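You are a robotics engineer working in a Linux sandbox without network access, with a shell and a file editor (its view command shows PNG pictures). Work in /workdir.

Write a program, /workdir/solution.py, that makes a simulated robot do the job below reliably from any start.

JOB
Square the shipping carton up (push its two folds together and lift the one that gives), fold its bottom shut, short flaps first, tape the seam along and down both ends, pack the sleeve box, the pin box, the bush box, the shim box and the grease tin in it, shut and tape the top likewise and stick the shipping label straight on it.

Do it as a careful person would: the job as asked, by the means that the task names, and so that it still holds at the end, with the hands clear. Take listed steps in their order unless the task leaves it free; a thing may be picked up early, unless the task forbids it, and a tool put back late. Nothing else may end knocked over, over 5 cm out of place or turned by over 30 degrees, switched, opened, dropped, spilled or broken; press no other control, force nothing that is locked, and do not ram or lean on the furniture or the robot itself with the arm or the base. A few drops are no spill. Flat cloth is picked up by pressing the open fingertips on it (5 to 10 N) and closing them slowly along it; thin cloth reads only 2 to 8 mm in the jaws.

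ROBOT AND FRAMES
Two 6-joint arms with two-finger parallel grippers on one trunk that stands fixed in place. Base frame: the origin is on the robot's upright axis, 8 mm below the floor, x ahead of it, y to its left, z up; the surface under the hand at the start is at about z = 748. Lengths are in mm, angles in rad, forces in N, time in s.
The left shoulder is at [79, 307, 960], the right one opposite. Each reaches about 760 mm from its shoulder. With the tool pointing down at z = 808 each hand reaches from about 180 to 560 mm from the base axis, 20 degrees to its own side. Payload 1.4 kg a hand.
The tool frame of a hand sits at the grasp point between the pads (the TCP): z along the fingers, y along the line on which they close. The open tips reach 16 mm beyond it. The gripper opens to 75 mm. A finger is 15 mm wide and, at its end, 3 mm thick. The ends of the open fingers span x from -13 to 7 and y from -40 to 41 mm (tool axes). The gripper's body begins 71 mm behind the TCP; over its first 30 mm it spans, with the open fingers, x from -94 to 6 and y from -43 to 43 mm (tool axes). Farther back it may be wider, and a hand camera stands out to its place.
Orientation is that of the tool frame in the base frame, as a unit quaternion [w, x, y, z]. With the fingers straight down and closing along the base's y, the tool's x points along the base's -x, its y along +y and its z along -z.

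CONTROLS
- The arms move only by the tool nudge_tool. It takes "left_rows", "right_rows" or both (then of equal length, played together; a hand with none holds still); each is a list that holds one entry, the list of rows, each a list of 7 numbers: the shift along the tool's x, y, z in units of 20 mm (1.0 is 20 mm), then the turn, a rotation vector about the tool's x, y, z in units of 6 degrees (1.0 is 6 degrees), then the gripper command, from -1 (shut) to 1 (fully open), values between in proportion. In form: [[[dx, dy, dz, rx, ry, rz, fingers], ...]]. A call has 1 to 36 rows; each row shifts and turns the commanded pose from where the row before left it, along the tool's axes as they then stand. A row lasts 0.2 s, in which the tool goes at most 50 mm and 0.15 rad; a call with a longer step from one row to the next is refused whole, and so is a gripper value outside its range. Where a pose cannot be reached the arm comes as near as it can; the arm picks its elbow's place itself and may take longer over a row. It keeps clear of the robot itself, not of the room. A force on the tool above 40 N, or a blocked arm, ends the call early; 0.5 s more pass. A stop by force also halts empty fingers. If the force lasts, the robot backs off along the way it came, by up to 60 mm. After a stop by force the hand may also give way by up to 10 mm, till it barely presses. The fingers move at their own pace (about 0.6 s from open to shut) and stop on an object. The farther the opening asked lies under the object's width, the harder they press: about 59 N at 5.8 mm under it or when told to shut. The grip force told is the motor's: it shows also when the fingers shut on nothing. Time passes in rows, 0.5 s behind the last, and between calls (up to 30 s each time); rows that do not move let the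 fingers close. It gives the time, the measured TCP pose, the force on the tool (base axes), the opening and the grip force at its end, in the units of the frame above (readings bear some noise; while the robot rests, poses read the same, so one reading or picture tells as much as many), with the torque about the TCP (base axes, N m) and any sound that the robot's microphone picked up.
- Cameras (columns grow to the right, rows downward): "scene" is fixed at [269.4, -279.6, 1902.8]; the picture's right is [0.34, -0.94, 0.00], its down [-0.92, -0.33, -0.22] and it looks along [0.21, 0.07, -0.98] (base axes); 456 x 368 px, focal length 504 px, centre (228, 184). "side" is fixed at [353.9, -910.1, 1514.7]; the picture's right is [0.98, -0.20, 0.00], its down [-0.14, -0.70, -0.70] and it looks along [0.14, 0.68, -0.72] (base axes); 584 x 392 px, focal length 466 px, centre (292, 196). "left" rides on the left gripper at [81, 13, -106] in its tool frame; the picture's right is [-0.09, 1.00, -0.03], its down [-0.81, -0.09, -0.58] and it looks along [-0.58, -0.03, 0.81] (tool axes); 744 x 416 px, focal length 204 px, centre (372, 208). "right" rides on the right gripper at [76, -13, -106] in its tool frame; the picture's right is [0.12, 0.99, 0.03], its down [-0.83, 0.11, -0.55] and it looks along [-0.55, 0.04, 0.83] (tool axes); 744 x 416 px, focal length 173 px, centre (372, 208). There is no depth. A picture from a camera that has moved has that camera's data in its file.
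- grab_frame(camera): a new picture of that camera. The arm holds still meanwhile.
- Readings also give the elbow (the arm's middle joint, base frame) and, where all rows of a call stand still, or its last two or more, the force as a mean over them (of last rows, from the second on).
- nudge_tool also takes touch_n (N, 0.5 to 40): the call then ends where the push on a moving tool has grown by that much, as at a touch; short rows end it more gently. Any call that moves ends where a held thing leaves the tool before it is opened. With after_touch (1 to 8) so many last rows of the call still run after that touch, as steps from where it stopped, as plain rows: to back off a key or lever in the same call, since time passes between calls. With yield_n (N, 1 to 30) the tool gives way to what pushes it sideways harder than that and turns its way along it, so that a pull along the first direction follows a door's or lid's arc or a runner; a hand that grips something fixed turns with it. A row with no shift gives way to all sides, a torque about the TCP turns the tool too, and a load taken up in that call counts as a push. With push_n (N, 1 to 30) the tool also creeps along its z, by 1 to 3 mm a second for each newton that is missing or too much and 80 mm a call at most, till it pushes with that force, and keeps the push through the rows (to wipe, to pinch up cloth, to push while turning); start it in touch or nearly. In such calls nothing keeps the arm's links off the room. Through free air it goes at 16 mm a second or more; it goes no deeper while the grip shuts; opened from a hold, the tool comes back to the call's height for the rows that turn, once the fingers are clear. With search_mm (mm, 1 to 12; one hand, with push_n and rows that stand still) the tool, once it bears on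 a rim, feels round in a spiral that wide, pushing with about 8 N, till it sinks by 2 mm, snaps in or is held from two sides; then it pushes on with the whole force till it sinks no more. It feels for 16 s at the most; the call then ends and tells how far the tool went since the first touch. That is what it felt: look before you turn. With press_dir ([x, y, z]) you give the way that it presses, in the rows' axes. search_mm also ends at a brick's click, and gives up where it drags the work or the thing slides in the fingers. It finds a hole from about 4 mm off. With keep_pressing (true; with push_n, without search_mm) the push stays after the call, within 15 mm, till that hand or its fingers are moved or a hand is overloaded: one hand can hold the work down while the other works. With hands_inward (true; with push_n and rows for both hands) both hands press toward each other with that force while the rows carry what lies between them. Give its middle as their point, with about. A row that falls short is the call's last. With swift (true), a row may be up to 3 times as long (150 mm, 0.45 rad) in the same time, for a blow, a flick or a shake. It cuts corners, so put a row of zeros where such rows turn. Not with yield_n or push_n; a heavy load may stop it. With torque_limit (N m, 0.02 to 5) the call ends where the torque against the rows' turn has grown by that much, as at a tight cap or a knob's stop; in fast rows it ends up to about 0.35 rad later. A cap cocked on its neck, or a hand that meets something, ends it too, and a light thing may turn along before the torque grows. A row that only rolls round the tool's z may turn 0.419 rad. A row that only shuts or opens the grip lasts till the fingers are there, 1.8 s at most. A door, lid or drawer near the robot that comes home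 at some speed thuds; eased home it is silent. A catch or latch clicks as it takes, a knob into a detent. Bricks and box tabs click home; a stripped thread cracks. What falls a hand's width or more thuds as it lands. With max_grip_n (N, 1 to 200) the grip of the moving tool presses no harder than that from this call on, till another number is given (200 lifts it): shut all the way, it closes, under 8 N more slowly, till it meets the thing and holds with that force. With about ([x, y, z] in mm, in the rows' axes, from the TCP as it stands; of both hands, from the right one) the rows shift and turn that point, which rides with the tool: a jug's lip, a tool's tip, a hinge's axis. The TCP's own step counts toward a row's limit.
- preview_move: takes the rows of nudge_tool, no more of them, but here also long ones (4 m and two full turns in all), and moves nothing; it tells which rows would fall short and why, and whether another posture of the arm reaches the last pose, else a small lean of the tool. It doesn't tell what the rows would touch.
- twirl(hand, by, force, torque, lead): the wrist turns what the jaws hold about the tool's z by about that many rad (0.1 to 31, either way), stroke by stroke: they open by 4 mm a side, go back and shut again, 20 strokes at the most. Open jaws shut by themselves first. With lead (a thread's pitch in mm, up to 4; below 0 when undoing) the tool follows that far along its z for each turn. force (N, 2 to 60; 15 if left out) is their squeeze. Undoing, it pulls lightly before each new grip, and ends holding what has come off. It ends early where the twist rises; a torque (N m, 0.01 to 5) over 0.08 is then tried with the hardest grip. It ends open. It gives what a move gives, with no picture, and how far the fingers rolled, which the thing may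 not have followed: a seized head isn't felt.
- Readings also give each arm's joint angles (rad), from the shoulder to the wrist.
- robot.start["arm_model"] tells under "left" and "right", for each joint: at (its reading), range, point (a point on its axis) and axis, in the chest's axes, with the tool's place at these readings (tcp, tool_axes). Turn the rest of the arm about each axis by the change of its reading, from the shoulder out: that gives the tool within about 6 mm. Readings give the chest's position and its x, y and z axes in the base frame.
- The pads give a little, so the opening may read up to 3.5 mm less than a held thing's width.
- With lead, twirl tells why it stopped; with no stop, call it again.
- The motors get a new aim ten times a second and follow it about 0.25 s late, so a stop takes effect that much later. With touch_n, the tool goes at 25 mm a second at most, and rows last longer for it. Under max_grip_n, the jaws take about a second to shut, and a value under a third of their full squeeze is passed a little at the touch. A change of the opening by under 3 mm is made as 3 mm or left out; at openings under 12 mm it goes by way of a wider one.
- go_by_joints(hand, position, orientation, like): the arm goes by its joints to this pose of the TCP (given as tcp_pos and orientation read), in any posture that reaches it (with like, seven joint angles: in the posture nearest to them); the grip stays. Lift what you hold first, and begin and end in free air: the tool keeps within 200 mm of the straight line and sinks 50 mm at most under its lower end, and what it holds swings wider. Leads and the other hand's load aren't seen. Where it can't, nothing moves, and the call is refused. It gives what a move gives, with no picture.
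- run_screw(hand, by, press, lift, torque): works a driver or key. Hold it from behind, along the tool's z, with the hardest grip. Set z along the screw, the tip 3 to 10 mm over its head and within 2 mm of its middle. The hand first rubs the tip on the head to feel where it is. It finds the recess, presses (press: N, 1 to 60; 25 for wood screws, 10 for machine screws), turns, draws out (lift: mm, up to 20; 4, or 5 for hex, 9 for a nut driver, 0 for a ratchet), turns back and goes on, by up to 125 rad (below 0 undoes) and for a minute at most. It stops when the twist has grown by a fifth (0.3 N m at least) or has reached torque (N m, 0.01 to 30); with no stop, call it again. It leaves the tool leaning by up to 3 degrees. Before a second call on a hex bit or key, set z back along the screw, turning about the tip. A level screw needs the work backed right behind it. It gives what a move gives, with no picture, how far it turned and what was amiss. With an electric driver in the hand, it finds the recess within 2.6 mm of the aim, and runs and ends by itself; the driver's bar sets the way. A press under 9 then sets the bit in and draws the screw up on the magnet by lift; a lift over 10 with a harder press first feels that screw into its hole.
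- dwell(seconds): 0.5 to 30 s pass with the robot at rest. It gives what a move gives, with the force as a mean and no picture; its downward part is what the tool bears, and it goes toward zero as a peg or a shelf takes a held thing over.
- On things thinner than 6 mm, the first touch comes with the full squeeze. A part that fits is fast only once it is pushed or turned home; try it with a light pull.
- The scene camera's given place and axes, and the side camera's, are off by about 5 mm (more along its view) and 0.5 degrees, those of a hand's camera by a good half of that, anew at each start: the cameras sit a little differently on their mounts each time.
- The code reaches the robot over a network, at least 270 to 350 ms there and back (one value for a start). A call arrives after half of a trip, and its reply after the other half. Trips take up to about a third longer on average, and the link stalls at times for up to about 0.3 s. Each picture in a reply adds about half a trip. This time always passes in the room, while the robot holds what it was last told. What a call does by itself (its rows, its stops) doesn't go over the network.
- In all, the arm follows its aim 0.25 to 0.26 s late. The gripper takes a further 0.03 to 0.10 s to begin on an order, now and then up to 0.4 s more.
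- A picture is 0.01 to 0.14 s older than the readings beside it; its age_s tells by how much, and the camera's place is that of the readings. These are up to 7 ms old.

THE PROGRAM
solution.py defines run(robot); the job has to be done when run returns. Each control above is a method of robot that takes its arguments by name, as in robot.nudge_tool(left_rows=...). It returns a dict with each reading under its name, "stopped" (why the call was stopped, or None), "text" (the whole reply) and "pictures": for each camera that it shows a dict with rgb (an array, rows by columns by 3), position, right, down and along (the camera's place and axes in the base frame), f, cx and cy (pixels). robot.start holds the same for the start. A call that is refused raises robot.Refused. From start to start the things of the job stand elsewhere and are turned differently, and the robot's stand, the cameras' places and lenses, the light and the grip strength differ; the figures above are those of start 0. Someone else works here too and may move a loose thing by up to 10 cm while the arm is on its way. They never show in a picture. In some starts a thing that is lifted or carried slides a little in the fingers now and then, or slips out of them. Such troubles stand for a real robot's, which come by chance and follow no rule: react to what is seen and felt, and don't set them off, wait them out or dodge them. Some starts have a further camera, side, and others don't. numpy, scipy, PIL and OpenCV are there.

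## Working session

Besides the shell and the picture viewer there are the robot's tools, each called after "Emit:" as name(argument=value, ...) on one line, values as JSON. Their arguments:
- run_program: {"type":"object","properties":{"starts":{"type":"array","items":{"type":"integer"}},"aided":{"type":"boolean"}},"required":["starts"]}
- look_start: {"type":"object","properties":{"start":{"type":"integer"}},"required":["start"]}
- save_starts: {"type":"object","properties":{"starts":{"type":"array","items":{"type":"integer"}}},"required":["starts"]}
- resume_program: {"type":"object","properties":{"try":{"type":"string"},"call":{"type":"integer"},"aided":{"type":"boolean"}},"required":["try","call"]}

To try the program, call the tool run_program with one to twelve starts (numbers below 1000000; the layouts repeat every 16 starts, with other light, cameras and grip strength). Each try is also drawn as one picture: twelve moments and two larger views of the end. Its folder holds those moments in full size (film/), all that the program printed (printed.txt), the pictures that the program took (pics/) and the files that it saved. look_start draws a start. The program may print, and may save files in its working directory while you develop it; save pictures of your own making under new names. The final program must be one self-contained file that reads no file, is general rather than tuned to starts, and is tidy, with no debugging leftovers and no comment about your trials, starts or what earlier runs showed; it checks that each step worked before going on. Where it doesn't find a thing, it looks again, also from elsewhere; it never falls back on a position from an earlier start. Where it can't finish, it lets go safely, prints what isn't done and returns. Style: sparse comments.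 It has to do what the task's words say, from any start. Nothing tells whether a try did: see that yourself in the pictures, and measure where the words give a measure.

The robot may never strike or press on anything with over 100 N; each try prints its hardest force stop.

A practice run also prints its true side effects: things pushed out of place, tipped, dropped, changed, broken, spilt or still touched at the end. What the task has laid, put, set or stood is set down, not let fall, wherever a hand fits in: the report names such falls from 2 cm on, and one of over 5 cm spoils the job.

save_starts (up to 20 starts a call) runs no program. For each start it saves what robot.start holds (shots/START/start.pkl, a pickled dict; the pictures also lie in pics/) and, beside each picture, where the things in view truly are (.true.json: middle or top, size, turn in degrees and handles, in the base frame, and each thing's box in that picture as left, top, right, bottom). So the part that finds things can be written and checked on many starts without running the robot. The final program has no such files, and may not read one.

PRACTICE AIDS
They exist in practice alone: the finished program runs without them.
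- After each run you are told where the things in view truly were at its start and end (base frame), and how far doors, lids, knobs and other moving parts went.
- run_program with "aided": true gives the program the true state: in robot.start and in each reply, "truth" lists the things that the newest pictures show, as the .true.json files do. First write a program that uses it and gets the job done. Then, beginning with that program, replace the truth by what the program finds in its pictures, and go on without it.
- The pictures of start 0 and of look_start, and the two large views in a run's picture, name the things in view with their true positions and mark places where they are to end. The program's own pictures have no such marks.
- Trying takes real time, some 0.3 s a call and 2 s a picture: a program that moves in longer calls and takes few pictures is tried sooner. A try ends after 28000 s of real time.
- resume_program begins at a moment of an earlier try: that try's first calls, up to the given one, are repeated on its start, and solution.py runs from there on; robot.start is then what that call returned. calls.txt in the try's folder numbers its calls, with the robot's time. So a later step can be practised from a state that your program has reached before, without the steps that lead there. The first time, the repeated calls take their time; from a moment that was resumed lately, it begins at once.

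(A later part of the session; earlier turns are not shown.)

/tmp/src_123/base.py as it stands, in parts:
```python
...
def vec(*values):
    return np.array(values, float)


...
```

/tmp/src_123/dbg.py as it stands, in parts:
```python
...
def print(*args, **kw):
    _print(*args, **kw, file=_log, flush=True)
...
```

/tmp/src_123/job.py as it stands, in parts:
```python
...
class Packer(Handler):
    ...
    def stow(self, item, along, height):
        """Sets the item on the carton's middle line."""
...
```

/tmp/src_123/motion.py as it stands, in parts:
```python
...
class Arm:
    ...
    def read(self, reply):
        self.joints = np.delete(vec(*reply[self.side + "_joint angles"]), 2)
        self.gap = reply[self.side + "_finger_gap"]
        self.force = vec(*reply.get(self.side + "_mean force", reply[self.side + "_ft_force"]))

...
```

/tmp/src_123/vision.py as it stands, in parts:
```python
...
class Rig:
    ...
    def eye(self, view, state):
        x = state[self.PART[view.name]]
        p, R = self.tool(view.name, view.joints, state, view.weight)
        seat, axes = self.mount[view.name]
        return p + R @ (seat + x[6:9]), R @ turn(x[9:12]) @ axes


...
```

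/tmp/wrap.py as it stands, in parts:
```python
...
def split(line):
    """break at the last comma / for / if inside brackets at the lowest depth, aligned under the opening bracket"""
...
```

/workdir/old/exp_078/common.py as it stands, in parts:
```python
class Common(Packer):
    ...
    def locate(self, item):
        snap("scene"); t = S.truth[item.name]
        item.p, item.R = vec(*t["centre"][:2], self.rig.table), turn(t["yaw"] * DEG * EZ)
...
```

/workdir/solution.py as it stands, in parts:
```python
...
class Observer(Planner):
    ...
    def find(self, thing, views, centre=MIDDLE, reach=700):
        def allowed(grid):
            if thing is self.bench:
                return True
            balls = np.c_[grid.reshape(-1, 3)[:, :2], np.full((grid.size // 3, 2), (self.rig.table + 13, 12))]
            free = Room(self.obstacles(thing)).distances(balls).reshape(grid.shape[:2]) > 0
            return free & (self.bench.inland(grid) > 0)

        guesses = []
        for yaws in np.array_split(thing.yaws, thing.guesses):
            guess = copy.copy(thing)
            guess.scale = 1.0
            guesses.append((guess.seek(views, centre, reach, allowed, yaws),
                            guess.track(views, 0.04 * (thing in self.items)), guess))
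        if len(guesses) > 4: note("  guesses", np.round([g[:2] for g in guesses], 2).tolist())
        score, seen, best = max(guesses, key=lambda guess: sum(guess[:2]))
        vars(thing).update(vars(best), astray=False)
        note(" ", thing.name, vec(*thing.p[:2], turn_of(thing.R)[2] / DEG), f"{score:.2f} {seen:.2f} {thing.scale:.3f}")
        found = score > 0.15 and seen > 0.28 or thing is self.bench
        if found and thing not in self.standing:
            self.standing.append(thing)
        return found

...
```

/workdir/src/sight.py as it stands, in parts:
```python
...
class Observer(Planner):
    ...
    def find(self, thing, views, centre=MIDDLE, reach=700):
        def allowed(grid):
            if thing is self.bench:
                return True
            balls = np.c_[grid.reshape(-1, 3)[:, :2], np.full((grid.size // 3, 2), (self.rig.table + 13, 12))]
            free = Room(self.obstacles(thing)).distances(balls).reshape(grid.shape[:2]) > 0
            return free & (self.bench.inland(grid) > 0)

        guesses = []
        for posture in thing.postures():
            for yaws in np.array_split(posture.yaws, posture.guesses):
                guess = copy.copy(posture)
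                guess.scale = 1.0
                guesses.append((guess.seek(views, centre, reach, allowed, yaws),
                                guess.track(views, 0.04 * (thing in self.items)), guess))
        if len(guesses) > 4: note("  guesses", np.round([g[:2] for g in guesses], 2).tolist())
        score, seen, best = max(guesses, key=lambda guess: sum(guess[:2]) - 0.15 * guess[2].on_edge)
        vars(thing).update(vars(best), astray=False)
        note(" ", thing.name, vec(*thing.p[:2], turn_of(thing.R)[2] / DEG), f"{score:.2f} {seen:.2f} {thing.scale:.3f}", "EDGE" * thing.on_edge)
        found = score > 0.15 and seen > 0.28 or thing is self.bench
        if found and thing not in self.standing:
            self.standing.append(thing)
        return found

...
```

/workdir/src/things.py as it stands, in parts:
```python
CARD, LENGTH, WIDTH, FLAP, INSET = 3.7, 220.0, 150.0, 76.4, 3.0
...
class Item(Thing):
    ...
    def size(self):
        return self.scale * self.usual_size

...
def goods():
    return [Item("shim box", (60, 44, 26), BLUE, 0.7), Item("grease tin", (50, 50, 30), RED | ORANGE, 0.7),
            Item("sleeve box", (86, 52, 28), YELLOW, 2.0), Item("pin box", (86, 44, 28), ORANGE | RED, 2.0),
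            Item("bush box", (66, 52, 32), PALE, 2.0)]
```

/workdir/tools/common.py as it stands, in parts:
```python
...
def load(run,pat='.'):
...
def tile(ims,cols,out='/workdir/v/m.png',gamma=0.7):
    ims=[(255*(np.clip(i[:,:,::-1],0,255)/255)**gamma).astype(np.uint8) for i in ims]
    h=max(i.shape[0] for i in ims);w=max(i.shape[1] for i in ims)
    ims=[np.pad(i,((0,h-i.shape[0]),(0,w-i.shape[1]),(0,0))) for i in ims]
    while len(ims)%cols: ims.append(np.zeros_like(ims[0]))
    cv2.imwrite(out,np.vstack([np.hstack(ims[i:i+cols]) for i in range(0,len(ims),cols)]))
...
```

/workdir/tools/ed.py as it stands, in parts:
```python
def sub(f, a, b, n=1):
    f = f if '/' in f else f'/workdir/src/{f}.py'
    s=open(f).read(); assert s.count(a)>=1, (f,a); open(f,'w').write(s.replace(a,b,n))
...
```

```bash
cd /workdir && cat > /tmp/e.py <<'E'
exec(open('/workdir/tools/ed.py').read())
sub('sight','''key=lambda guess: sum(guess[:2]) - 0.15 * guess[2].on_edge)''','''key=lambda guess: sum(guess[:2]))''')
E
python3 /tmp/e.py; cat build.py; cat exp/all.py; sed -n 60,117p src/dbg.py
```

```text
#!/usr/bin/env python3
"""build.py exp/X.py [RUN[:start] MARK]: dev solution.py; with RUN MARK embeds the state after that step."""
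import sys,glob,base64,zlib,pickle,os
lib=[f for f in ('base','vision','motion','plan','things','sight','handle','job') if os.path.exists(f'/workdir/src/{f}.py')]
parts=[open(f'/workdir/src/{f}.py').read().strip('\n') for f in lib]
if sys.argv[1]=='final':
    import re
    parts.append(open('/workdir/src/main.py').read().strip('\n'))
    parts=[re.sub(r'(?m)^ *(if .*: )?(note|tell|snap)\(.*\)\n','',re.sub(r' *def tell\(.*\n.*\n.*\n\n','',p+'\n')).rstrip('\n') for p in parts]
else: parts+=[open('/workdir/src/dbg.py').read(),open('/workdir/exp/common.py').read(),open(sys.argv[1]).read()]
if len(sys.argv)>2:
    run,*st=sys.argv[2].split(':');d=glob.glob('/workdir/runs/%03d_*%s'%(int(run),'start'+st[0] if st else ''))[0]
    raw=open(f'{d}/mark_{sys.argv[3]}.pkl','rb').read()
    parts.append(f'RESUME = ({sys.argv[3]!r}, {base64.b64encode(zlib.compress(raw))!r})')
    print('resume try',os.path.basename(d),'call',pickle.loads(raw)[0])
open('/workdir/solution.py','w').write('\n\n\n'.join(parts)+'\n')
compile(open('/workdir/solution.py').read(),'solution.py','exec')
class Job(Common):
    pass
STEPS = "prepare lay_out square stand_up shut seal_bottom turn_over pack shut2 seal_top stick_label finish".split()
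    global S, J
    S = Spy(robot)
    names = list(STEPS)
    if RESUME:
        S.n, old, d = pickle.loads(zlib.decompress(base64.b64decode(RESUME[1])))
        S.truth = {**old, **S.truth}
        d["__cls__"] = "Job"
        J = _unpack(d, {})
        names = names[names.index(RESUME[0]) + 1:] if RESUME[0] in names else names
    else:
        J = Job(S)
    try:
        for name in names:
            getattr(J, name.rstrip('2'))(); J.anchor(); mark(name)
    except Exception as e:
        print("FAIL", name, [f"{f.name}:{f.lineno}" for f in traceback.extract_tb(e.__traceback__)][1:], repr(e)); mark("fail")
def down(heading, tilt=0.0, roll=0.0, lean=0.0):
    return turn(heading * DEG * EZ) @ turn(lean * DEG * EX) @ turn((180 - tilt) * DEG * EY) @ turn(roll * DEG * EZ)
def brief(arm, tag=""):
    print(tag, arm.side[0], np.round(arm.p), "off", arm.p - arm.aim[0], "F", arm.force)
def ang(*names):
    th = {"".join(w[0] if w != "back" else "k" for w in n.split()[2:]): t for n, t in S.fresh.items() if "shipping carton" in n}
    if "kw" in th: th["w"] = {"now": 180 - th["kw"]["now"]}
    for n in ("lw", "rw"):
        if n in th: th["w"] = th[n]
    return " ".join(f"{n}={th[n]['now']:.1f}" if n in th else f"{n}=?" for n in names) + " in " + str([int(v) for v in th["i"]["top"]] + [int(th["i"]["yaw"])] if "i" in th else "") + (f" tilt {th['']['tilt']}" if "" in th else "")
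def flatframe():
    t = S.truth["shipping carton inside"]
    u = turn(t["yaw"] * DEG * EZ) @ EX; v = np.cross(EZ, u)
    return vec(*t["top"]) + 42 * v - 78.7 * EZ, u, v
def explain(steps, value):
    if value >= 0.6: return ""
    J.clutter = J.fixtures()
    out = []
    for k, step in enumerate(steps):
        if not isinstance(step, tuple): out.append((step, f"{k} value")); continue
        room, poses = Room(step[0], J.clutter), step[1]
        whole = []; cmd = []
        for side, arm in J.arms.items():
            if side in poses:
                p, R, opening = poses[side][:3]
                q = J.rig.posture(side, p, R, exact=False)
                own = np.vstack([hand_balls(opening), arm.carried]); ft = np.linalg.norm(np.cross(own[:, :3] - arm.edge[0], arm.edge[1]), axis=1)
                h, links = placed(own, p, R), arm_balls(side, q)
                d = np.where(ft > 14, room.distances(h) / np.clip(0.12 * ft, 1, 15), 9)
                t = f"{k}{side[0]} "
                if len(poses[side]) > 3 and J.right.load: q2 = q + arm.strain(q, R, poses[side][3]); cmd.append(np.vstack([placed(own, *forward(side, q2)), arm_balls(side, q2) + LINK_ROOM]))
                if len(poses[side]) > 3: out.append((margin(q + arm.strain(q, R, poses[side][3])) / .15, t + "strain"))
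                out += [(margin(q) / .3, t + "J%d" % (1 + np.minimum(q - LIMITS[:, 0] - (0, 0, .455, 0, 0, 0), LIMITS[:, 1] - q).argmin())), (d.min(), t + f"ball{own[d.argmin(), :3].round().astype(int).tolist()}@{h[d.argmin(), :3].round().astype(int).tolist()}"), (room.distance(J.rig.forearm(side, q)) / 20, t + "link"), (self_distance(h, links) / 20, t + "stand")]
                whole.append(np.vstack([h, links + LINK_ROOM]))
        if len(whole) > 1: out.append((ball_distance(*whole) / 20, f"{k} arms"))
        if len(cmd) > 1: out.append(((ball_distance(*cmd) - 8) / 20, f"{k} cmd"))
    return " | ".join(f"{v:.2f} {t}" for v, t in sorted(out)[:3])
def inhand(arm):
    t = S.fresh.get({"tape gun": "red tape gun"}.get(arm.load.name, arm.load.name))
    if not t: return "?"
    R = arm.R @ arm.hold[1].T; p = arm.p - R @ arm.hold[0]
    return f"{(vec(*t['centre']) - p) @ R} tilt {t.get('tilt')}"
```

```bash
cd /workdir && cat exp/common.py; cat > exp/edge.py <<'E'
class Job(Common):
    def edge(self):
        old = self.items
        self.standing.remove(old[0])
        shim = self.items[0] = goods()[0]
        shim.p, shim.R, shim.fallen = vec(480, 90, self.rig.table), np.eye(3), True
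        self.standing.append(shim)
        self.locate(shim)
        _, tin, sleeve, pin, bush = self.items
        gap = (LENGTH - bush.size[0] - tin.size[0] - shim.size[0]) / 4
        self.stow(shim, shim.size[0] / 2 + tin.size[0] / 2 + gap, 2 * CARD + pin.size[2])
STEPS = "fail edge".split()
E
./build.py exp/edge.py 123:250 fail
```

```text
class Common(Packer):
    def peek(self, arm, target, distance=200, tag=""):
        qs = self.outlooks(arm, target, distance, self.obstacles())
        self.travel(arm, *self.rig.tool(arm.side, qs[cdist([arm.wanted], qs).argmin()])); snap(arm.side, tag=tag)
    def prepare(self): self.survey()
    def finish(self):
        c = self.carton
        for arm in self.arms.values():
            s = SIGN[arm.side]; target = c.p + s * 114 * c.seam
            qs = self.outlooks(arm, target, 230, self.obstacles(), 1.2, 40)
            if qs:
                cam = [self.rig.tool(arm.side, q) for q in qs]
                k = np.argmax([unit(p + R @ self.rig.mount[arm.side][0] - target) @ c.seam * s for p, R in cam])
                self.travel(arm, *cam[k]); snap(arm.side, tag="end"); arm.idle = True
        self.let_go()
resume try 123_start250 call 625
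```

Emit:
resume_program(try="123_start250", call=625, aided=true)

```text
start 250: the program ran to its end; ended at 1509 s after 78 calls; force stops 0; side effects: none; picture: runs/124_start250/film.png
truly, at the start (base frame, mm): shipping carton middle [459.0, -211.0, 747.0], turned -78.0 degrees; sleeve box middle [384.0, 128.0, 759.0], turned -108.0 degrees; shipping carton inside top [418.0, -220.0, 823.0], turned -78.0 degrees; pin box middle [414.0, 221.0, 759.0], turned -4.0 degrees; bush box middle [375.0, -12.0, 761.0], turned 80.0 degrees; shim box middle [562.0, 192.0, 758.0], turned -158.0 degrees; grease tin middle [514.0, -18.0, 761.0], turned -13.0 degrees; shipping label middle [599.0, 51.0, 820.0], turned -91.0 degrees; shipping carton left bottom flap middle [371.0, -194.0, 753.0], turned to 0.0 degrees (shut 90.0, open 0.0); shipping carton front bottom flap middle [375.0, -229.0, 747.0], turned to 0.0 degrees (shut 90.0, open 0.0); shipping carton left wall middle [452.0, -176.0, 753.0], turned to 2.0 degrees (shut 90.0, open 0.0); shipping carton back bottom flap middle [407.0, -375.0, 756.0], turned to 0.0 degrees (shut 90.0, open 0.0); shipping carton back wall middle [491.0, -357.0, 756.0], turned to 178.0 degrees (shut 90.0, open 0.0); shipping carton left top flap middle [533.0, -159.0, 753.0], turned to 0.0 degrees (shut 90.0, open 0.0); shipping carton front top flap middle [544.0, -192.0, 747.0], turned to 0.0 degrees (shut 90.0, open 0.0); shipping carton back top flap middle [576.0, -339.0, 756.0], turned to 0.0 degrees (shut 90.0, open 0.0)
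truly, at the end (base frame, mm): shipping carton middle [483.0, -155.0, 795.0], turned -76.0 degrees; sleeve box middle [395.0, -125.0, 766.0], turned -76.0 degrees; shipping carton inside top [408.0, -173.0, 753.0], turned -76.0 degrees; pin box middle [418.0, -221.0, 766.0], turned -75.0 degrees; bush box middle [389.0, -107.0, 797.0], turned 104.0 degrees; shim box middle [423.0, -241.0, 794.0], turned -77.0 degrees; grease tin middle [406.0, -176.0, 797.0], turned 91.0 degrees; shipping label middle [599.0, 51.0, 820.0], turned -91.0 degrees; shipping carton right top flap middle [435.0, -282.0, 877.0], turned to 0.0 degrees (shut 90.0, open 0.0); shipping carton back top flap middle [334.0, -193.0, 881.0], turned to 0.6 degrees (shut 90.0, open 0.0); shipping carton front top flap middle [483.0, -155.0, 881.0], turned to -0.3 degrees (shut 90.0, open 0.0); shipping carton right wall middle [435.0, -282.0, 795.0], turned to 89.5 degrees (shut 90.0, open 0.0); shipping carton back wall middle [334.0, -193.0, 795.0], turned to 90.5 degrees (shut 90.0, open 0.0); shipping carton left top flap middle [381.0, -64.0, 877.0], turned to -1.4 degrees (shut 90.0, open 0.0); shipping carton right bottom flap middle [426.0, -245.0, 750.0], turned to 89.9 degrees (shut 90.0, open 0.0); shipping carton back bottom flap middle [371.0, -184.0, 747.0], turned to 90.2 degrees (shut 90.0, open 0.0)
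truly, parts that move: shipping carton left bottom flap turns from 90 (shut) to 0 (open) degrees: 0 at the start, 0 to 152.2 on the way, 89.9 at the end; shipping carton front bottom flap turns from 90 (shut) to 0 (open) degrees: 0 at the start, 0 to 90.4 on the way, 90.2 at the end; shipping carton left wall turns from 90 (shut) to 0 (open) degrees: 2 at the start, 2 to 135 on the way, 89.5 at the end; shipping carton back bottom flap turns from 90 (shut) to 0 (open) degrees: 0 at the start, -1.4 to 90.4 on the way, 90.2 at the end; shipping carton back wall turns from 90 (shut) to 0 (open) degrees: 178 at the start, 45 to 178 on the way, 90.5 at the end; shipping carton left top flap turns from 90 (shut) to 0 (open) degrees: 0 at the start, -1.6 to 3 on the way, -1.4 at the end; shipping carton front top flap turns from 90 (shut) to 0 (open) degrees: 0 at the start, -0.3 to 6.4 on the way, -0.3 at the end; shipping carton back top flap turns from 90 (shut) to 0 (open) degrees: 0 at the start, -1.3 to 2.1 on the way, 0.6 at the end
```

```bash
cd /workdir && cut -c1-200 runs/124_start250/log.txt; cat > /tmp/a.py <<'E'
exec(open('/workdir/tools/common.py').read())
vs=load('124:250')
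print([v.file for v in vs])
tile([cv2.resize(v.rgb,None,fx=.5,fy=.5) for v in vs],4)
E
OMP_NUM_THREADS=1 python3 /tmp/a.py
```

```text
  guesses [[0.59, 0.28], [0.59, 0.68], [0.57, 0.32], [0.61, 0.39], [0.56, 0.28], [0.57, 0.99], [0.53, 0.35], [0.58, 0.4], [0.51, 0.3], [0.54, 0.41], [0.51, 0.41], [0.51, 0.36]]
  shim box [472.5 100.4  67.8] 0.57 0.99 1.006 EDGE
move the shim box [ -8.5  55.3   0.   54.9  -6.6 180. ] 0.9 
  hover 0.91 [-0.6  0.7  0. ]
  down [-0.7 -0.2 -3. ]
  took -0.0 [-0.8  1.  -1.7] [ 2.3  9.3 22.2] tilt 90
  seat [-0.2  2.1  0. ] 0.62
  put [1.1 0.  1.3]
MISSED the shim box has landed on its edge
  guesses [[0.56, 0.97], [0.65, 0.97], [0.55, 0.97], [0.57, 0.44], [0.5, 0.39], [0.57, 0.3], [0.51, 0.22], [0.53, 0.29], [0.5, 0.43], [0.54, 0.33], [0.5, 0.43], [0.59, 0.23]]
  shim box [501.4 103.9  68.7] 0.65 0.97 1.015 
pack the shim box [ 8.   1.  -0.7  2.6  8.3] 0.25 0.25 6r ball[18, 0, -127]@[436, -285, 933] | 0.64 0 value | 0.96 1 value
move the shim box [  -9.  -174.2   -0.6 -118.6  -18.2  -14.6  -55.3] 0.78 
  hover 0.98 [-1.7  2.2  0. ]
  down [-2.4 -0.9 -2.7]
  took -0.7 [-1.6 -0.8 -1.8] [ 4.  10.8 13.4] tilt 180
  seat [-0.7 -0.2  0.1] 0.89
  put [-1.3  0.1  0.7]
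take the shim box [0.] 0.86 
  hover 0.98 [ 1.  -0.5  0. ]
  down [-1.7  0.1 -1.6]
  took -0.7 [ 0.5 -0.1 -1.5] [-2.3 13.5 12.1] tilt 180
  seat [-0.2  1.  -0. ] 0.75
  put [ 1.1 -0.2  0.4]
  packed 0 0
== edge call 703 t 1507 
['0627_right', '0629_left', '0632_left', '0645_left', '0657_right', '0660_left', '0663_left', '0675_left', '0685_right', '0693_right', '0701_right']
```

View /workdir/v/m.png

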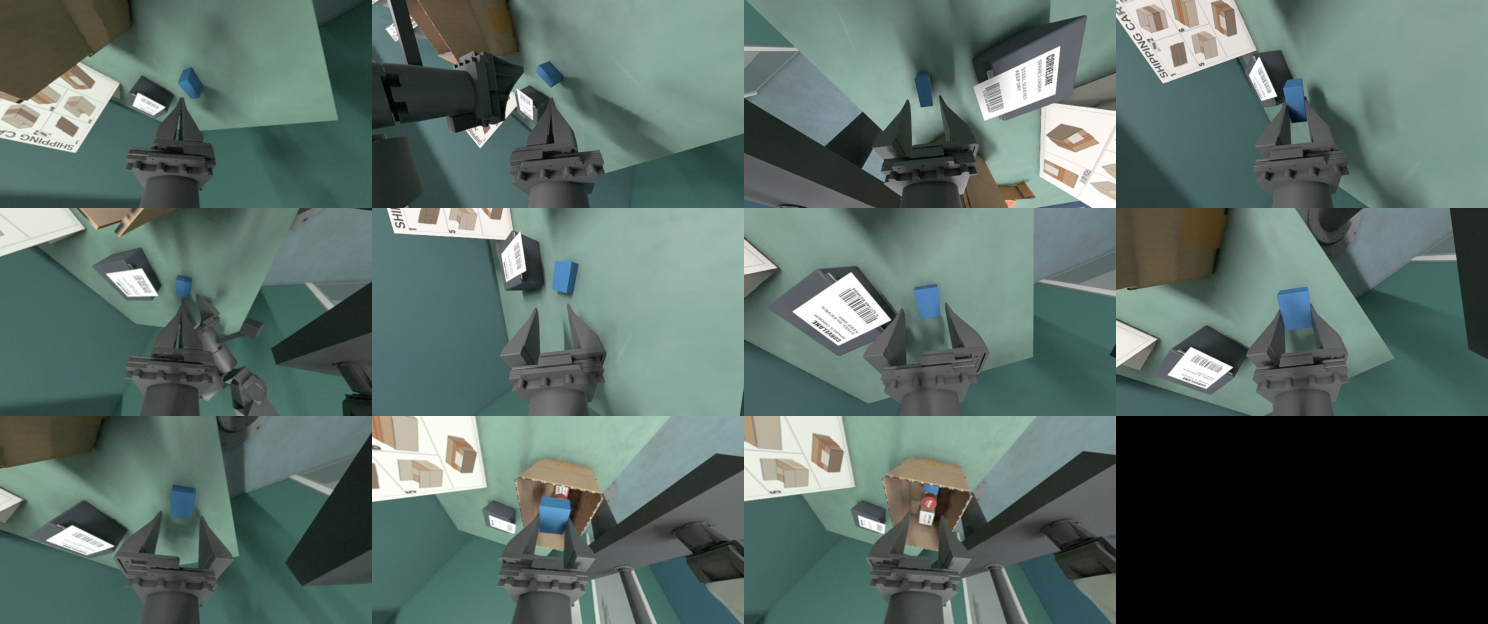

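```bash
cd /workdir && ./build.py final && python3 tools/lint.py; wc -l solution.py; cp solution.py /tmp/final_125.py; cp -r src /tmp/src_125; OMP_NUM_THREADS=1 ./dry.py 3 | tail -3 | cut -c1-200
```

```text
once []
undefined set()
2351 lines; >125: 0 max 120
['# It turns under the fingertips only while it slides.']
2350 solution.py
3 GR SL site[ 4.7 13.8 -1.2]0.77 sli squ squ sta fol4 fol mov TA tap TA mov mov sta pac2 SL4 pac2 pac6 GR pac3 BU pac0 SH fol fol hol3 mov6 tap cannottape gunright0.15 TA TA sti3 448c 1244s cpu76
```

Emit:
run_program(starts=[254,255,256,257,258,259])

```text
start 254: the program ran to its end; ended at 1852 s after 812 calls; force stops 0; side effects: none; picture: runs/125_start254/film.png
truly, at the start (base frame, mm): sleeve box middle [386.0, 37.0, 746.0], turned 12.0 degrees; shipping carton inside top [521.0, -104.0, 809.0], turned -139.0 degrees; pin box middle [517.0, 218.0, 746.0], turned 42.0 degrees; bush box middle [377.0, -60.0, 748.0], turned -61.0 degrees; shim box middle [374.0, 175.0, 745.0], turned 177.0 degrees; grease tin middle [551.0, 60.0, 745.0], turned -4.0 degrees; shipping label middle [691.0, 65.0, 806.0], turned -80.0 degrees; shipping carton back bottom flap middle [379.0, -169.0, 742.0], turned to 0.0 degrees (shut 90.0, open 0.0); shipping carton right bottom flap middle [355.0, -195.0, 735.0], turned to -0.0 degrees (shut 90.0, open 0.0); shipping carton back wall middle [436.0, -234.0, 742.0], turned to 178.0 degrees (shut 90.0, open 0.0); shipping carton right wall middle [409.0, -257.0, 735.0], turned to 2.0 degrees (shut 90.0, open 0.0); shipping carton front bottom flap middle [492.0, -70.0, 733.0], turned to 0.0 degrees (shut 90.0, open 0.0); shipping carton left bottom flap middle [521.0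, -50.0, 739.0], turned to 0.0 degrees (shut 90.0, open 0.0); shipping carton back top flap middle [492.0, -299.0, 742.0], turned to 0.0 degrees (shut 90.0, open 0.0); shipping carton right top flap middle [463.0, -319.0, 735.0], turned to -0.0 degrees (shut 90.0, open 0.0); shipping carton left wall middle [575.0, -112.0, 739.0], turned to 2.0 degrees (shut 90.0, open 0.0)
truly, at the end (base frame, mm): shipping carton middle [504.0, -165.0, 781.0], turned -50.0 degrees; sleeve box middle [408.0, -173.0, 753.0], turned 130.0 degrees; shipping carton inside top [445.0, -214.0, 739.0], turned -50.0 degrees; pin box middle [479.0, -257.0, 753.0], turned -50.0 degrees; bush box middle [402.0, -164.0, 785.0], turned 130.0 degrees; shim box middle [484.0, -265.0, 782.0], turned -50.0 degrees; grease tin middle [442.0, -213.0, 782.0], turned 126.0 degrees; shipping label middle [475.0, -188.0, 831.0], turned -140.0 degrees; shipping carton back top flap middle [414.0, -237.0, 829.0], turned to 90.1 degrees (shut 90.0, open 0.0); shipping carton back wall middle [384.0, -261.0, 781.0], turned to 89.2 degrees (shut 90.0, open 0.0); shipping carton right top flap middle [492.0, -269.0, 825.0], turned to 90.0 degrees (shut 90.0, open 0.0); shipping carton left top flap middle [396.0, -157.0, 825.0], turned to 90.0 degrees (shut 90.0, open 0.0); shipping carton right wall middle [515.0, -299.0, 781.0], turned to 90.8 degrees (shut 90.0, open 0.0); shipping carton back bottom flap middle [414.0, -237.0, 733.0], turned to 90.0 degrees (shut 90.0, open 0.0); shipping carton front top flap middle [474.0, -189.0, 829.0], turned to 90.3 degrees (shut 90.0, open 0.0); red tape gun middle [503.0, -558.0, 760.0], turned 48.0 degrees
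truly, parts that move: shipping carton back bottom flap turns from 90 (shut) to 0 (open) degrees: 0 at the start, -1.3 to 90.4 on the way, 90 at the end; shipping carton right bottom flap turns from 90 (shut) to 0 (open) degrees: -0 at the start, -0 to 152.7 on the way, 89.7 at the end; shipping carton back wall turns from 90 (shut) to 0 (open) degrees: 178 at the start, 45 to 178 on the way, 89.2 at the end; shipping carton right wall turns from 90 (shut) to 0 (open) degrees: 2 at the start, 2 to 135 on the way, 90.8 at the end; shipping carton front bottom flap turns from 90 (shut) to 0 (open) degrees: 0 at the start, 0 to 90.4 on the way, 90 at the end; shipping carton left bottom flap turns from 90 (shut) to 0 (open) degrees: 0 at the start, 0 to 150.9 on the way, 89.7 at the end; shipping carton back top flap turns from 90 (shut) to 0 (open) degrees: 0 at the start, 0 to 90.3 on the way, 90.1 at the end; shipping carton right top flap turns from 90 (shut) to 0 (open) degrees: -0 at the start, -2 to 105.3 on the way, 90 at the end

start 255: the program ran to its end; ended at 1814 s after 822 calls; force stops 0; side effects: none; picture: runs/125_start255/film.png
truly, at the start (base frame, mm): shipping carton middle [508.0, -172.0, 739.0], turned -105.0 degrees; sleeve box middle [316.0, -39.0, 753.0], turned -126.0 degrees; shipping carton inside top [467.0, -161.0, 816.0], turned -105.0 degrees; pin box middle [378.0, 89.0, 753.0], turned 8.0 degrees; bush box middle [392.0, 238.0, 755.0], turned -2.0 degrees; shim box middle [538.0, 181.0, 751.0], turned -29.0 degrees; grease tin middle [413.0, 13.0, 753.0], turned 114.0 degrees; shipping label middle [561.0, 33.0, 813.0], turned -92.0 degrees; shipping carton front bottom flap middle [425.0, -150.0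, 739.0], turned to 0.0 degrees (shut 90.0, open 0.0); shipping carton left bottom flap middle [437.0, -117.0, 746.0], turned to 0.0 degrees (shut 90.0, open 0.0); shipping carton back bottom flap middle [386.0, -295.0, 748.0], turned to 0.0 degrees (shut 90.0, open 0.0); shipping carton right bottom flap middle [381.0, -330.0, 742.0], turned to -0.0 degrees (shut 90.0, open 0.0); shipping carton left wall middle [517.0, -138.0, 746.0], turned to 2.0 degrees (shut 90.0, open 0.0); shipping carton back wall middle [470.0, -317.0, 748.0], turned to 178.0 degrees (shut 90.0, open 0.0); shipping carton right wall middle [461.0, -351.0, 742.0], turned to 2.0 degrees (shut 90.0, open 0.0); shipping carton left top flap middle [597.0, -159.0, 746.0], turned to 0.0 degrees (shut 90.0, open 0.0)
truly, at the end (base frame, mm): shipping carton middle [506.0, -168.0, 787.0], turned -51.0 degrees; sleeve box middle [412.0, -180.0, 760.0], turned 131.0 degrees; shipping carton inside top [446.0, -217.0, 745.0], turned -51.0 degrees; pin box middle [478.0, -262.0, 760.0], turned -50.0 degrees; bush box middle [405.0, -164.0, 792.0], turned -50.0 degrees; grease tin middle [444.0, -220.0, 790.0], turned -79.0 degrees; shipping label middle [472.0, -196.0, 838.0], turned -141.0 degrees; shipping carton back top flap middle [415.0, -240.0, 835.0], turned to 90.1 degrees (shut 90.0, open 0.0); shipping carton back wall middle [385.0, -264.0, 787.0], turned to 89.4 degrees (shut 90.0, open 0.0); shipping carton right top flap middle [492.0, -273.0, 832.0], turned to 90.0 degrees (shut 90.0, open 0.0); shipping carton left top flap middle [399.0, -159.0, 832.0], turned to 90.0 degrees (shut 90.0, open 0.0); shipping carton right wall middle [516.0, -303.0, 787.0], turned to 90.6 degrees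 (shut 90.0, open 0.0); shipping carton back bottom flap middle [415.0, -240.0, 739.0], turned to 90.0 degrees (shut 90.0, open 0.0); shipping carton front top flap middle [476.0, -192.0, 835.0], turned to 90.3 degrees (shut 90.0, open 0.0); shipping carton right bottom flap middle [492.0, -273.0, 743.0], turned to 89.7 degrees (shut 90.0, open 0.0); shipping carton left wall middle [375.0, -129.0, 787.0], turned to 90.6 degrees (shut 90.0, open 0.0)
truly, parts that move: shipping carton front bottom flap turns from 90 (shut) to 0 (open) degrees: 0 at the start, 0 to 90.3 on the way, 90 at the end; shipping carton left bottom flap turns from 90 (shut) to 0 (open) degrees: 0 at the start, 0 to 147.4 on the way, 89.7 at the end; shipping carton back bottom flap turns from 90 (shut) to 0 (open) degrees: 0 at the start, -1.4 to 90.3 on the way, 90 at the end; shipping carton right bottom flap turns from 90 (shut) to 0 (open) degrees: -0 at the start, -2.3 to 150.6 on the way, 89.7 at the end; shipping carton left wall turns from 90 (shut) to 0 (open) degrees: 2 at the start, 2 to 92.4 on the way, 90.6 at the end; shipping carton back wall turns from 90 (shut) to 0 (open) degrees: 178 at the start, 45 to 178 on the way, 89.4 at the end; shipping carton right wall turns from 90 (shut) to 0 (open) degrees: 2 at the start, 2 to 135 on the way, 90.6 at the end; shipping carton left top flap turns from 90 (shut) to 0 (open) degrees: 0 at the start, -1.5 to 106.1 on the way, 90 at the end

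start 256: the program ran to its end; ended at 1888 s after 840 calls; force stops 0; side effects: none; picture: runs/125_start256/film.png
truly, at the start (base frame, mm): shipping carton middle [536.0, -312.0, 749.0], turned -112.0 degrees; sleeve box middle [539.0, -131.0, 762.0], turned 173.0 degrees; shipping carton inside top [496.0, -296.0, 826.0], turned -112.0 degrees; pin box middle [407.0, 14.0, 762.0], turned -2.0 degrees; bush box middle [411.0, 147.0, 764.0], turned 132.0 degrees; shim box middle [615.0, 108.0, 761.0], turned -66.0 degrees; grease tin middle [473.0, -54.0, 762.0], turned -70.0 degrees; shipping label middle [618.0, -21.0, 823.0], turned -89.0 degrees; shipping carton back bottom flap middle [400.0, -419.0, 758.0], turned to 0.0 degrees (shut 90.0, open 0.0); shipping carton front bottom flap middle [455.0, -280.0, 749.0], turned to 0.0 degrees (shut 90.0, open 0.0); shipping carton left bottom flap middle [472.0, -249.0, 756.0], turned to 0.0 degrees (shut 90.0, open 0.0); shipping carton right bottom flap middle [391.0, -453.0, 752.0], turned to -0.0 degrees (shut 90.0, open 0.0); shipping carton back wall middle [480.0, -451.0, 758.0], turned to 178.0 degrees (shut 90.0, open 0.0); shipping carton left wall middle [549.0, -279.0, 756.0], turned to 2.0 degrees (shut 90.0, open 0.0); shipping carton back top flap middle [560.0, -483.0, 758.0], turned to 0.0 degrees (shut 90.0, open 0.0); shipping carton front top flap middle [616.0, -344.0, 749.0], turned to 0.0 degrees (shut 90.0, open 0.0)
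truly, at the end (base frame, mm): shipping carton middle [505.0, -177.0, 797.0], turned -53.0 degrees; sleeve box middle [412.0, -189.0, 769.0], turned 128.0 degrees; shipping carton inside top [444.0, -223.0, 755.0], turned -53.0 degrees; pin box middle [475.0, -266.0, 769.0], turned -51.0 degrees; bush box middle [404.0, -174.0, 799.0], turned 128.0 degrees; shim box middle [483.0, -278.0, 796.0], turned 128.0 degrees; grease tin middle [441.0, -224.0, 797.0], turned 86.0 degrees; shipping label middle [471.0, -200.0, 848.0], turned -143.0 degrees; shipping carton back top flap middle [411.0, -244.0, 846.0], turned to 90.1 degrees (shut 90.0, open 0.0); shipping carton back wall middle [380.0, -267.0, 797.0], turned to 88.9 degrees (shut 90.0, open 0.0); shipping carton right top flap middle [488.0, -281.0, 842.0], turned to 90.0 degrees (shut 90.0, open 0.0); shipping carton left top flap middle [398.0, -164.0, 842.0], turned to 90.0 degrees (shut 90.0, open 0.0); shipping carton back bottom flap middle [411.0, -244.0, 749.0], turned to 90.0 degrees (shut 90.0, open 0.0); shipping carton front top flap middle [474.0, -200.0, 845.0], turned to 90.3 degrees (shut 90.0, open 0.0); shipping carton left wall middle [375.0, -133.0, 797.0], turned to 91.1 degrees (shut 90.0, open 0.0); shipping carton left bottom flap middle [398.0, -164.0, 753.0], turned to 89.7 degrees (shut 90.0, open 0.0)
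truly, parts that move: shipping carton back bottom flap turns from 90 (shut) to 0 (open) degrees: 0 at the start, -1.2 to 90.4 on the way, 90 at the end; shipping carton front bottom flap turns from 90 (shut) to 0 (open) degrees: 0 at the start, 0 to 90.3 on the way, 90 at the end; shipping carton left bottom flap turns from 90 (shut) to 0 (open) degrees: 0 at the start, 0 to 152.8 on the way, 89.7 at the end; shipping carton right bottom flap turns from 90 (shut) to 0 (open) degrees: -0 at the start, -0 to 150.6 on the way, 89.7 at the end; shipping carton back wall turns from 90 (shut) to 0 (open) degrees: 178 at the start, 45 to 178 on the way, 88.9 at the end; shipping carton left wall turns from 90 (shut) to 0 (open) degrees: 2 at the start, 2 to 135 on the way, 91.1 at the end; shipping carton back top flap turns from 90 (shut) to 0 (open) degrees: 0 at the start, 0 to 90.3 on the way, 90.1 at the end; shipping carton front top flap turns from 90 (shut) to 0 (open) degrees: 0 at the start, -0.1 to 90.3 on the way, 90.3 at the end

start 257: the program ran to its end; ended at 1855 s after 785 calls; force stops 0; side effects: none; picture: runs/125_start257/film.png
truly, at the start (base frame, mm): shipping carton middle [389.0, -196.0, 737.0], turned -102.0 degrees; sleeve box middle [451.0, 171.0, 749.0], turned -138.0 degrees; shipping carton inside top [347.0, -187.0, 814.0], turned -102.0 degrees; pin box middle [298.0, 66.0, 749.0], turned 98.0 degrees; bush box middle [386.0, -1.0, 751.0], turned -170.0 degrees; shim box middle [313.0, 209.0, 748.0], turned -15.0 degrees; grease tin middle [382.0, 96.0, 751.0], turned -1.0 degrees; shipping label middle [517.0, 45.0, 810.0], turned -87.0 degrees; shipping carton left bottom flap middle [315.0, -145.0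, 744.0], turned to 0.0 degrees (shut 90.0, open 0.0); shipping carton front bottom flap middle [304.0, -178.0, 737.0], turned to 0.0 degrees (shut 90.0, open 0.0); shipping carton left wall middle [396.0, -161.0, 744.0], turned to 2.0 degrees (shut 90.0, open 0.0); shipping carton back bottom flap middle [274.0, -325.0, 746.0], turned to 0.0 degrees (shut 90.0, open 0.0); shipping carton back wall middle [358.0, -342.0, 746.0], turned to 178.0 degrees (shut 90.0, open 0.0); shipping carton left top flap middle [477.0, -178.0, 744.0], turned to 0.0 degrees (shut 90.0, open 0.0); shipping carton front top flap middle [473.0, -213.0, 737.0], turned to 0.0 degrees (shut 90.0, open 0.0); shipping carton right bottom flap middle [271.0, -360.0, 740.0], turned to -0.0 degrees (shut 90.0, open 0.0)
truly, at the end (base frame, mm): shipping carton middle [518.0, -151.0, 785.0], turned -49.0 degrees; sleeve box middle [429.0, -164.0, 756.0], turned 131.0 degrees; shipping carton inside top [460.0, -201.0, 743.0], turned -49.0 degrees; pin box middle [494.0, -240.0, 757.0], turned -49.0 degrees; bush box middle [415.0, -154.0, 787.0], turned 131.0 degrees; shim box middle [506.0, -251.0, 784.0], turned -49.0 degrees; grease tin middle [458.0, -203.0, 786.0], turned 158.0 degrees; shipping label middle [488.0, -180.0, 835.0], turned -139.0 degrees; red tape gun middle [392.0, -557.0, 764.0], turned 30.0 degrees; shipping carton back top flap middle [433.0, -229.0, 833.0], turned to 90.2 degrees (shut 90.0, open 0.0); shipping carton back wall middle [404.0, -254.0, 785.0], turned to 91.3 degrees (shut 90.0, open 0.0); shipping carton right top flap middle [509.0, -259.0, 829.0], turned to 90.0 degrees (shut 90.0, open 0.0); shipping carton left top flap middle [414.0, -146.0, 829.0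], turned to 90.0 degrees (shut 90.0, open 0.0); shipping carton right wall middle [534.0, -287.0, 785.0], turned to 88.7 degrees (shut 90.0, open 0.0); shipping carton back bottom flap middle [433.0, -229.0, 737.0], turned to 90.0 degrees (shut 90.0, open 0.0); shipping carton front top flap middle [490.0, -176.0, 833.0], turned to 90.3 degrees (shut 90.0, open 0.0)
truly, parts that move: shipping carton left bottom flap turns from 90 (shut) to 0 (open) degrees: 0 at the start, 0 to 153.7 on the way, 89.7 at the end; shipping carton front bottom flap turns from 90 (shut) to 0 (open) degrees: 0 at the start, 0 to 90.3 on the way, 90 at the end; shipping carton left wall turns from 90 (shut) to 0 (open) degrees: 2 at the start, 2 to 93.3 on the way, 88.7 at the end; shipping carton back bottom flap turns from 90 (shut) to 0 (open) degrees: 0 at the start, -1.9 to 90.4 on the way, 90 at the end; shipping carton back wall turns from 90 (shut) to 0 (open) degrees: 178 at the start, 45 to 178 on the way, 91.3 at the end; shipping carton left top flap turns from 90 (shut) to 0 (open) degrees: 0 at the start, 0 to 109.1 on the way, 90 at the end; shipping carton front top flap turns from 90 (shut) to 0 (open) degrees: 0 at the start, -0.9 to 90.3 on the way, 90.3 at the end; shipping carton right bottom flap turns from 90 (shut) to 0 (open) degrees: -0 at the start, -0 to 150.4 on the way, 89.7 at the end

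start 258: the program ran to its end; ended at 1630 s after 733 calls; force stops 0; side effects: none; picture: runs/125_start258/film.png
truly, at the start (base frame, mm): sleeve box middle [364.0, 115.0, 750.0], turned -141.0 degrees; shipping carton inside top [413.0, -103.0, 815.0], turned -111.0 degrees; pin box middle [502.0, 46.0, 750.0], turned 117.0 degrees; bush box middle [391.0, 257.0, 752.0], turned -5.0 degrees; shim box middle [544.0, 218.0, 749.0], turned 162.0 degrees; grease tin middle [460.0, 213.0, 752.0], turned -175.0 degrees; shipping label middle [599.0, 92.0, 811.0], turned -94.0 degrees; shipping carton front bottom flap middle [372.0, -86.0, 738.0], turned to 0.0 degrees (shut 90.0, open 0.0); shipping carton left bottom flap middle [388.0, -55.0, 744.0], turned to 0.0 degrees (shut 90.0, open 0.0); shipping carton back bottom flap middle [317.0, -226.0, 747.0], turned to 0.0 degrees (shut 90.0, open 0.0); shipping carton left wall middle [465.0, -85.0, 744.0], turned to 2.0 degrees (shut 90.0, open 0.0); shipping carton back wall middle [397.0, -258.0, 747.0], turned to 178.0 degrees (shut 90.0, open 0.0); shipping carton left top flap middle [542.0, -115.0, 744.0], turned to 0.0 degrees (shut 90.0, open 0.0); shipping carton front top flap middle [532.0, -149.0, 738.0], turned to 0.0 degrees (shut 90.0, open 0.0); shipping carton back top flap middle [478.0, -289.0, 747.0], turned to 0.0 degrees (shut 90.0, open 0.0); label feeder middle [625.0, 90.0, 774.0], turned -94.0 degrees
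truly, at the end (base frame, mm): shipping carton middle [515.0, -167.0, 786.0], turned -50.0 degrees; sleeve box middle [428.0, -182.0, 757.0], turned -49.0 degrees; shipping carton inside top [456.0, -216.0, 744.0], turned -50.0 degrees; pin box middle [488.0, -253.0, 757.0], turned 131.0 degrees; bush box middle [412.0, -163.0, 786.0], turned 130.0 degrees; shim box middle [497.0, -268.0, 783.0], turned -49.0 degrees; grease tin middle [455.0, -214.0, 786.0], turned 141.0 degrees; shipping label middle [485.0, -192.0, 837.0], turned -140.0 degrees; shipping carton back top flap middle [425.0, -240.0, 834.0], turned to 90.0 degrees (shut 90.0, open 0.0); shipping carton back wall middle [396.0, -264.0, 786.0], turned to 89.6 degrees (shut 90.0, open 0.0); red tape gun middle [445.0, -552.0, 765.0], turned 52.0 degrees; shipping carton right top flap middle [503.0, -272.0, 830.0], turned to 89.7 degrees (shut 90.0, open 0.0); shipping carton left top flap middle [408.0, -159.0, 830.0], turned to 89.7 degrees (shut 90.0, open 0.0); shipping carton right wall middle [527.0, -302.0, 786.0], turned to 90.4 degrees (shut 90.0, open 0.0); shipping carton back bottom flap middle [425.0, -240.0, 738.0], turned to 90.0 degrees (shut 90.0, open 0.0); shipping carton front top flap middle [485.0, -192.0, 834.0], turned to 89.6 degrees (shut 90.0, open 0.0)
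truly, parts that move: shipping carton front bottom flap turns from 90 (shut) to 0 (open) degrees: 0 at the start, 0 to 90.4 on the way, 90 at the end; shipping carton left bottom flap turns from 90 (shut) to 0 (open) degrees: 0 at the start, 0 to 154.1 on the way, 89.7 at the end; shipping carton back bottom flap turns from 90 (shut) to 0 (open) degrees: 0 at the start, -1.5 to 90.5 on the way, 90 at the end; shipping carton left wall turns from 90 (shut) to 0 (open) degrees: 2 at the start, 2 to 124.2 on the way, 90.4 at the end; shipping carton back wall turns from 90 (shut) to 0 (open) degrees: 178 at the start, 45 to 178 on the way, 89.6 at the end; shipping carton left top flap turns from 90 (shut) to 0 (open) degrees: 0 at the start, -1.1 to 107.7 on the way, 89.7 at the end; shipping carton front top flap turns from 90 (shut) to 0 (open) degrees: 0 at the start, -0.5 to 90 on the way, 89.6 at the end; shipping carton back top flap turns from 90 (shut) to 0 (open) degrees: 0 at the start, 0 to 90.3 on the way, 90 at the end

start 259: the program ran to its end; ended at 1783 s after 774 calls; force stops 0; side effects: none; picture: runs/125_start259/film.png
truly, at the start (base frame, mm): shipping carton middle [473.0, -289.0, 747.0], turned -96.0 degrees; sleeve box middle [374.0, -108.0, 758.0], turned 51.0 degrees; shipping carton inside top [432.0, -285.0, 824.0], turned -96.0 degrees; pin box middle [400.0, 45.0, 758.0], turned 171.0 degrees; bush box middle [559.0, 116.0, 760.0], turned -34.0 degrees; shim box middle [371.0, 155.0, 757.0], turned -122.0 degrees; grease tin middle [493.0, 13.0, 760.0], turned -44.0 degrees; shipping label middle [621.0, -55.0, 820.0], turned -68.0 degrees; shipping carton left bottom flap middle [395.0, -246.0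, 753.0], turned to 0.0 degrees (shut 90.0, open 0.0); shipping carton front bottom flap middle [388.0, -280.0, 747.0], turned to 0.0 degrees (shut 90.0, open 0.0); shipping carton back bottom flap middle [373.0, -429.0, 756.0], turned to 0.0 degrees (shut 90.0, open 0.0); shipping carton left wall middle [477.0, -254.0, 753.0], turned to 2.0 degrees (shut 90.0, open 0.0); shipping carton right bottom flap middle [373.0, -465.0, 750.0], turned to -0.0 degrees (shut 90.0, open 0.0); shipping carton back wall middle [459.0, -438.0, 756.0], turned to 178.0 degrees (shut 90.0, open 0.0); shipping carton right wall middle [455.0, -473.0, 750.0], turned to 2.0 degrees (shut 90.0, open 0.0); shipping carton left top flap middle [559.0, -262.0, 753.0], turned to 0.0 degrees (shut 90.0, open 0.0)
truly, at the end (base frame, mm): shipping carton middle [525.0, -213.0, 795.0], turned -48.0 degrees; sleeve box middle [437.0, -232.0, 765.0], turned -49.0 degrees; shipping carton inside top [468.0, -264.0, 753.0], turned -48.0 degrees; pin box middle [497.0, -300.0, 765.0], turned -48.0 degrees; bush box middle [421.0, -220.0, 793.0], turned 131.0 degrees; shim box middle [510.0, -316.0, 791.0], turned 132.0 degrees; grease tin middle [465.0, -268.0, 793.0], turned -63.0 degrees; shipping label middle [493.0, -244.0, 845.0], turned -137.0 degrees; shipping carton back top flap middle [441.0, -291.0, 843.0], turned to 90.1 degrees (shut 90.0, open 0.0); shipping carton back wall middle [412.0, -317.0, 795.0], turned to 91.0 degrees (shut 90.0, open 0.0); shipping carton right top flap middle [517.0, -320.0, 839.0], turned to 90.0 degrees (shut 90.0, open 0.0); shipping carton left top flap middle [420.0, -209.0, 839.0], turned to 90.0 degrees (shut 90.0, open 0.0); shipping carton front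 top flap middle [497.0, -238.0, 843.0], turned to 90.3 degrees (shut 90.0, open 0.0); shipping carton back bottom flap middle [441.0, -291.0, 747.0], turned to 90.0 degrees (shut 90.0, open 0.0); shipping carton right wall middle [543.0, -348.0, 795.0], turned to 89.0 degrees (shut 90.0, open 0.0); shipping carton left wall middle [394.0, -181.0, 795.0], turned to 89.0 degrees (shut 90.0, open 0.0)
truly, parts that move: shipping carton left bottom flap turns from 90 (shut) to 0 (open) degrees: 0 at the start, -0.7 to 152.7 on the way, 89.7 at the end; shipping carton front bottom flap turns from 90 (shut) to 0 (open) degrees: 0 at the start, -1.1 to 90.3 on the way, 90 at the end; shipping carton back bottom flap turns from 90 (shut) to 0 (open) degrees: 0 at the start, -1.4 to 90.4 on the way, 90 at the end; shipping carton left wall turns from 90 (shut) to 0 (open) degrees: 2 at the start, 2 to 92.2 on the way, 89 at the end; shipping carton right bottom flap turns from 90 (shut) to 0 (open) degrees: -0 at the start, -0 to 150.4 on the way, 89.7 at the end; shipping carton back wall turns from 90 (shut) to 0 (open) degrees: 178 at the start, 45 to 178 on the way, 91 at the end; shipping carton right wall turns from 90 (shut) to 0 (open) degrees: 2 at the start, 2 to 135 on the way, 89 at the end; shipping carton left top flap turns from 90 (shut) to 0 (open) degrees: 0 at the start, -1.1 to 106.6 on the way, 90 at the end
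```

```bash
cd /workdir; cat runs/125_*/printed.txt; tools/ends.py 125:254 125:255 125:256 125:257 125:258 125:259; grep -c "left the tool" runs/125_*/calls.txt; cat tools/ends.py
```

```text
runs/125_start254/calls.txt:0
runs/125_start255/calls.txt:0
runs/125_start256/calls.txt:0
runs/125_start257/calls.txt:0
runs/125_start258/calls.txt:0
runs/125_start259/calls.txt:0
#!/usr/bin/env python3
"""ends.py RUN:START... : rectified end walls, colour stretched"""
exec(open('/workdir/tools/common.py').read())
ims=[]
for r in sys.argv[1:]:
    c=state(r,'finish')[2].carton
    for v in load(r,'end'):
        im=ortho(v,c.p+s0*0 if 0 else c.p+SIGN[v.name]*112*c.seam,np.c_[SIGN[v.name]*c.ahead,EZ,SIGN[v.name]*c.seam],-65,65,-62,62,2.2,10000).astype(np.float32)
        core=im[40:-40,20:-20].reshape(-1,3);m=np.median(core,0)
        im=np.clip(128+(im-m)*(330/m.mean()),0,255).astype(np.uint8).copy()
        for z in (-50,-25,0,25,50): cv2.line(im,(0,int((62-z)*2.2)),(12,int((62-z)*2.2)),(255,0,0),2)
        cv2.putText(im,r+v.name,(25,15),0,.5,(255,255,0));ims.append(im)
tile(ims,4,gamma=1)Traceback (most recent call last):
  File "/workdir/tools/ends.py", line 6, in <module>
    c=state(r,'finish')[2].carton
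      ~~~~~^^^^^^^^^^^^
  File "<string>", line 62, in state
FileNotFoundError: [Errno 2] No such file or directory: '/workdir/runs/125_start254/mark_finish.pkl'
```

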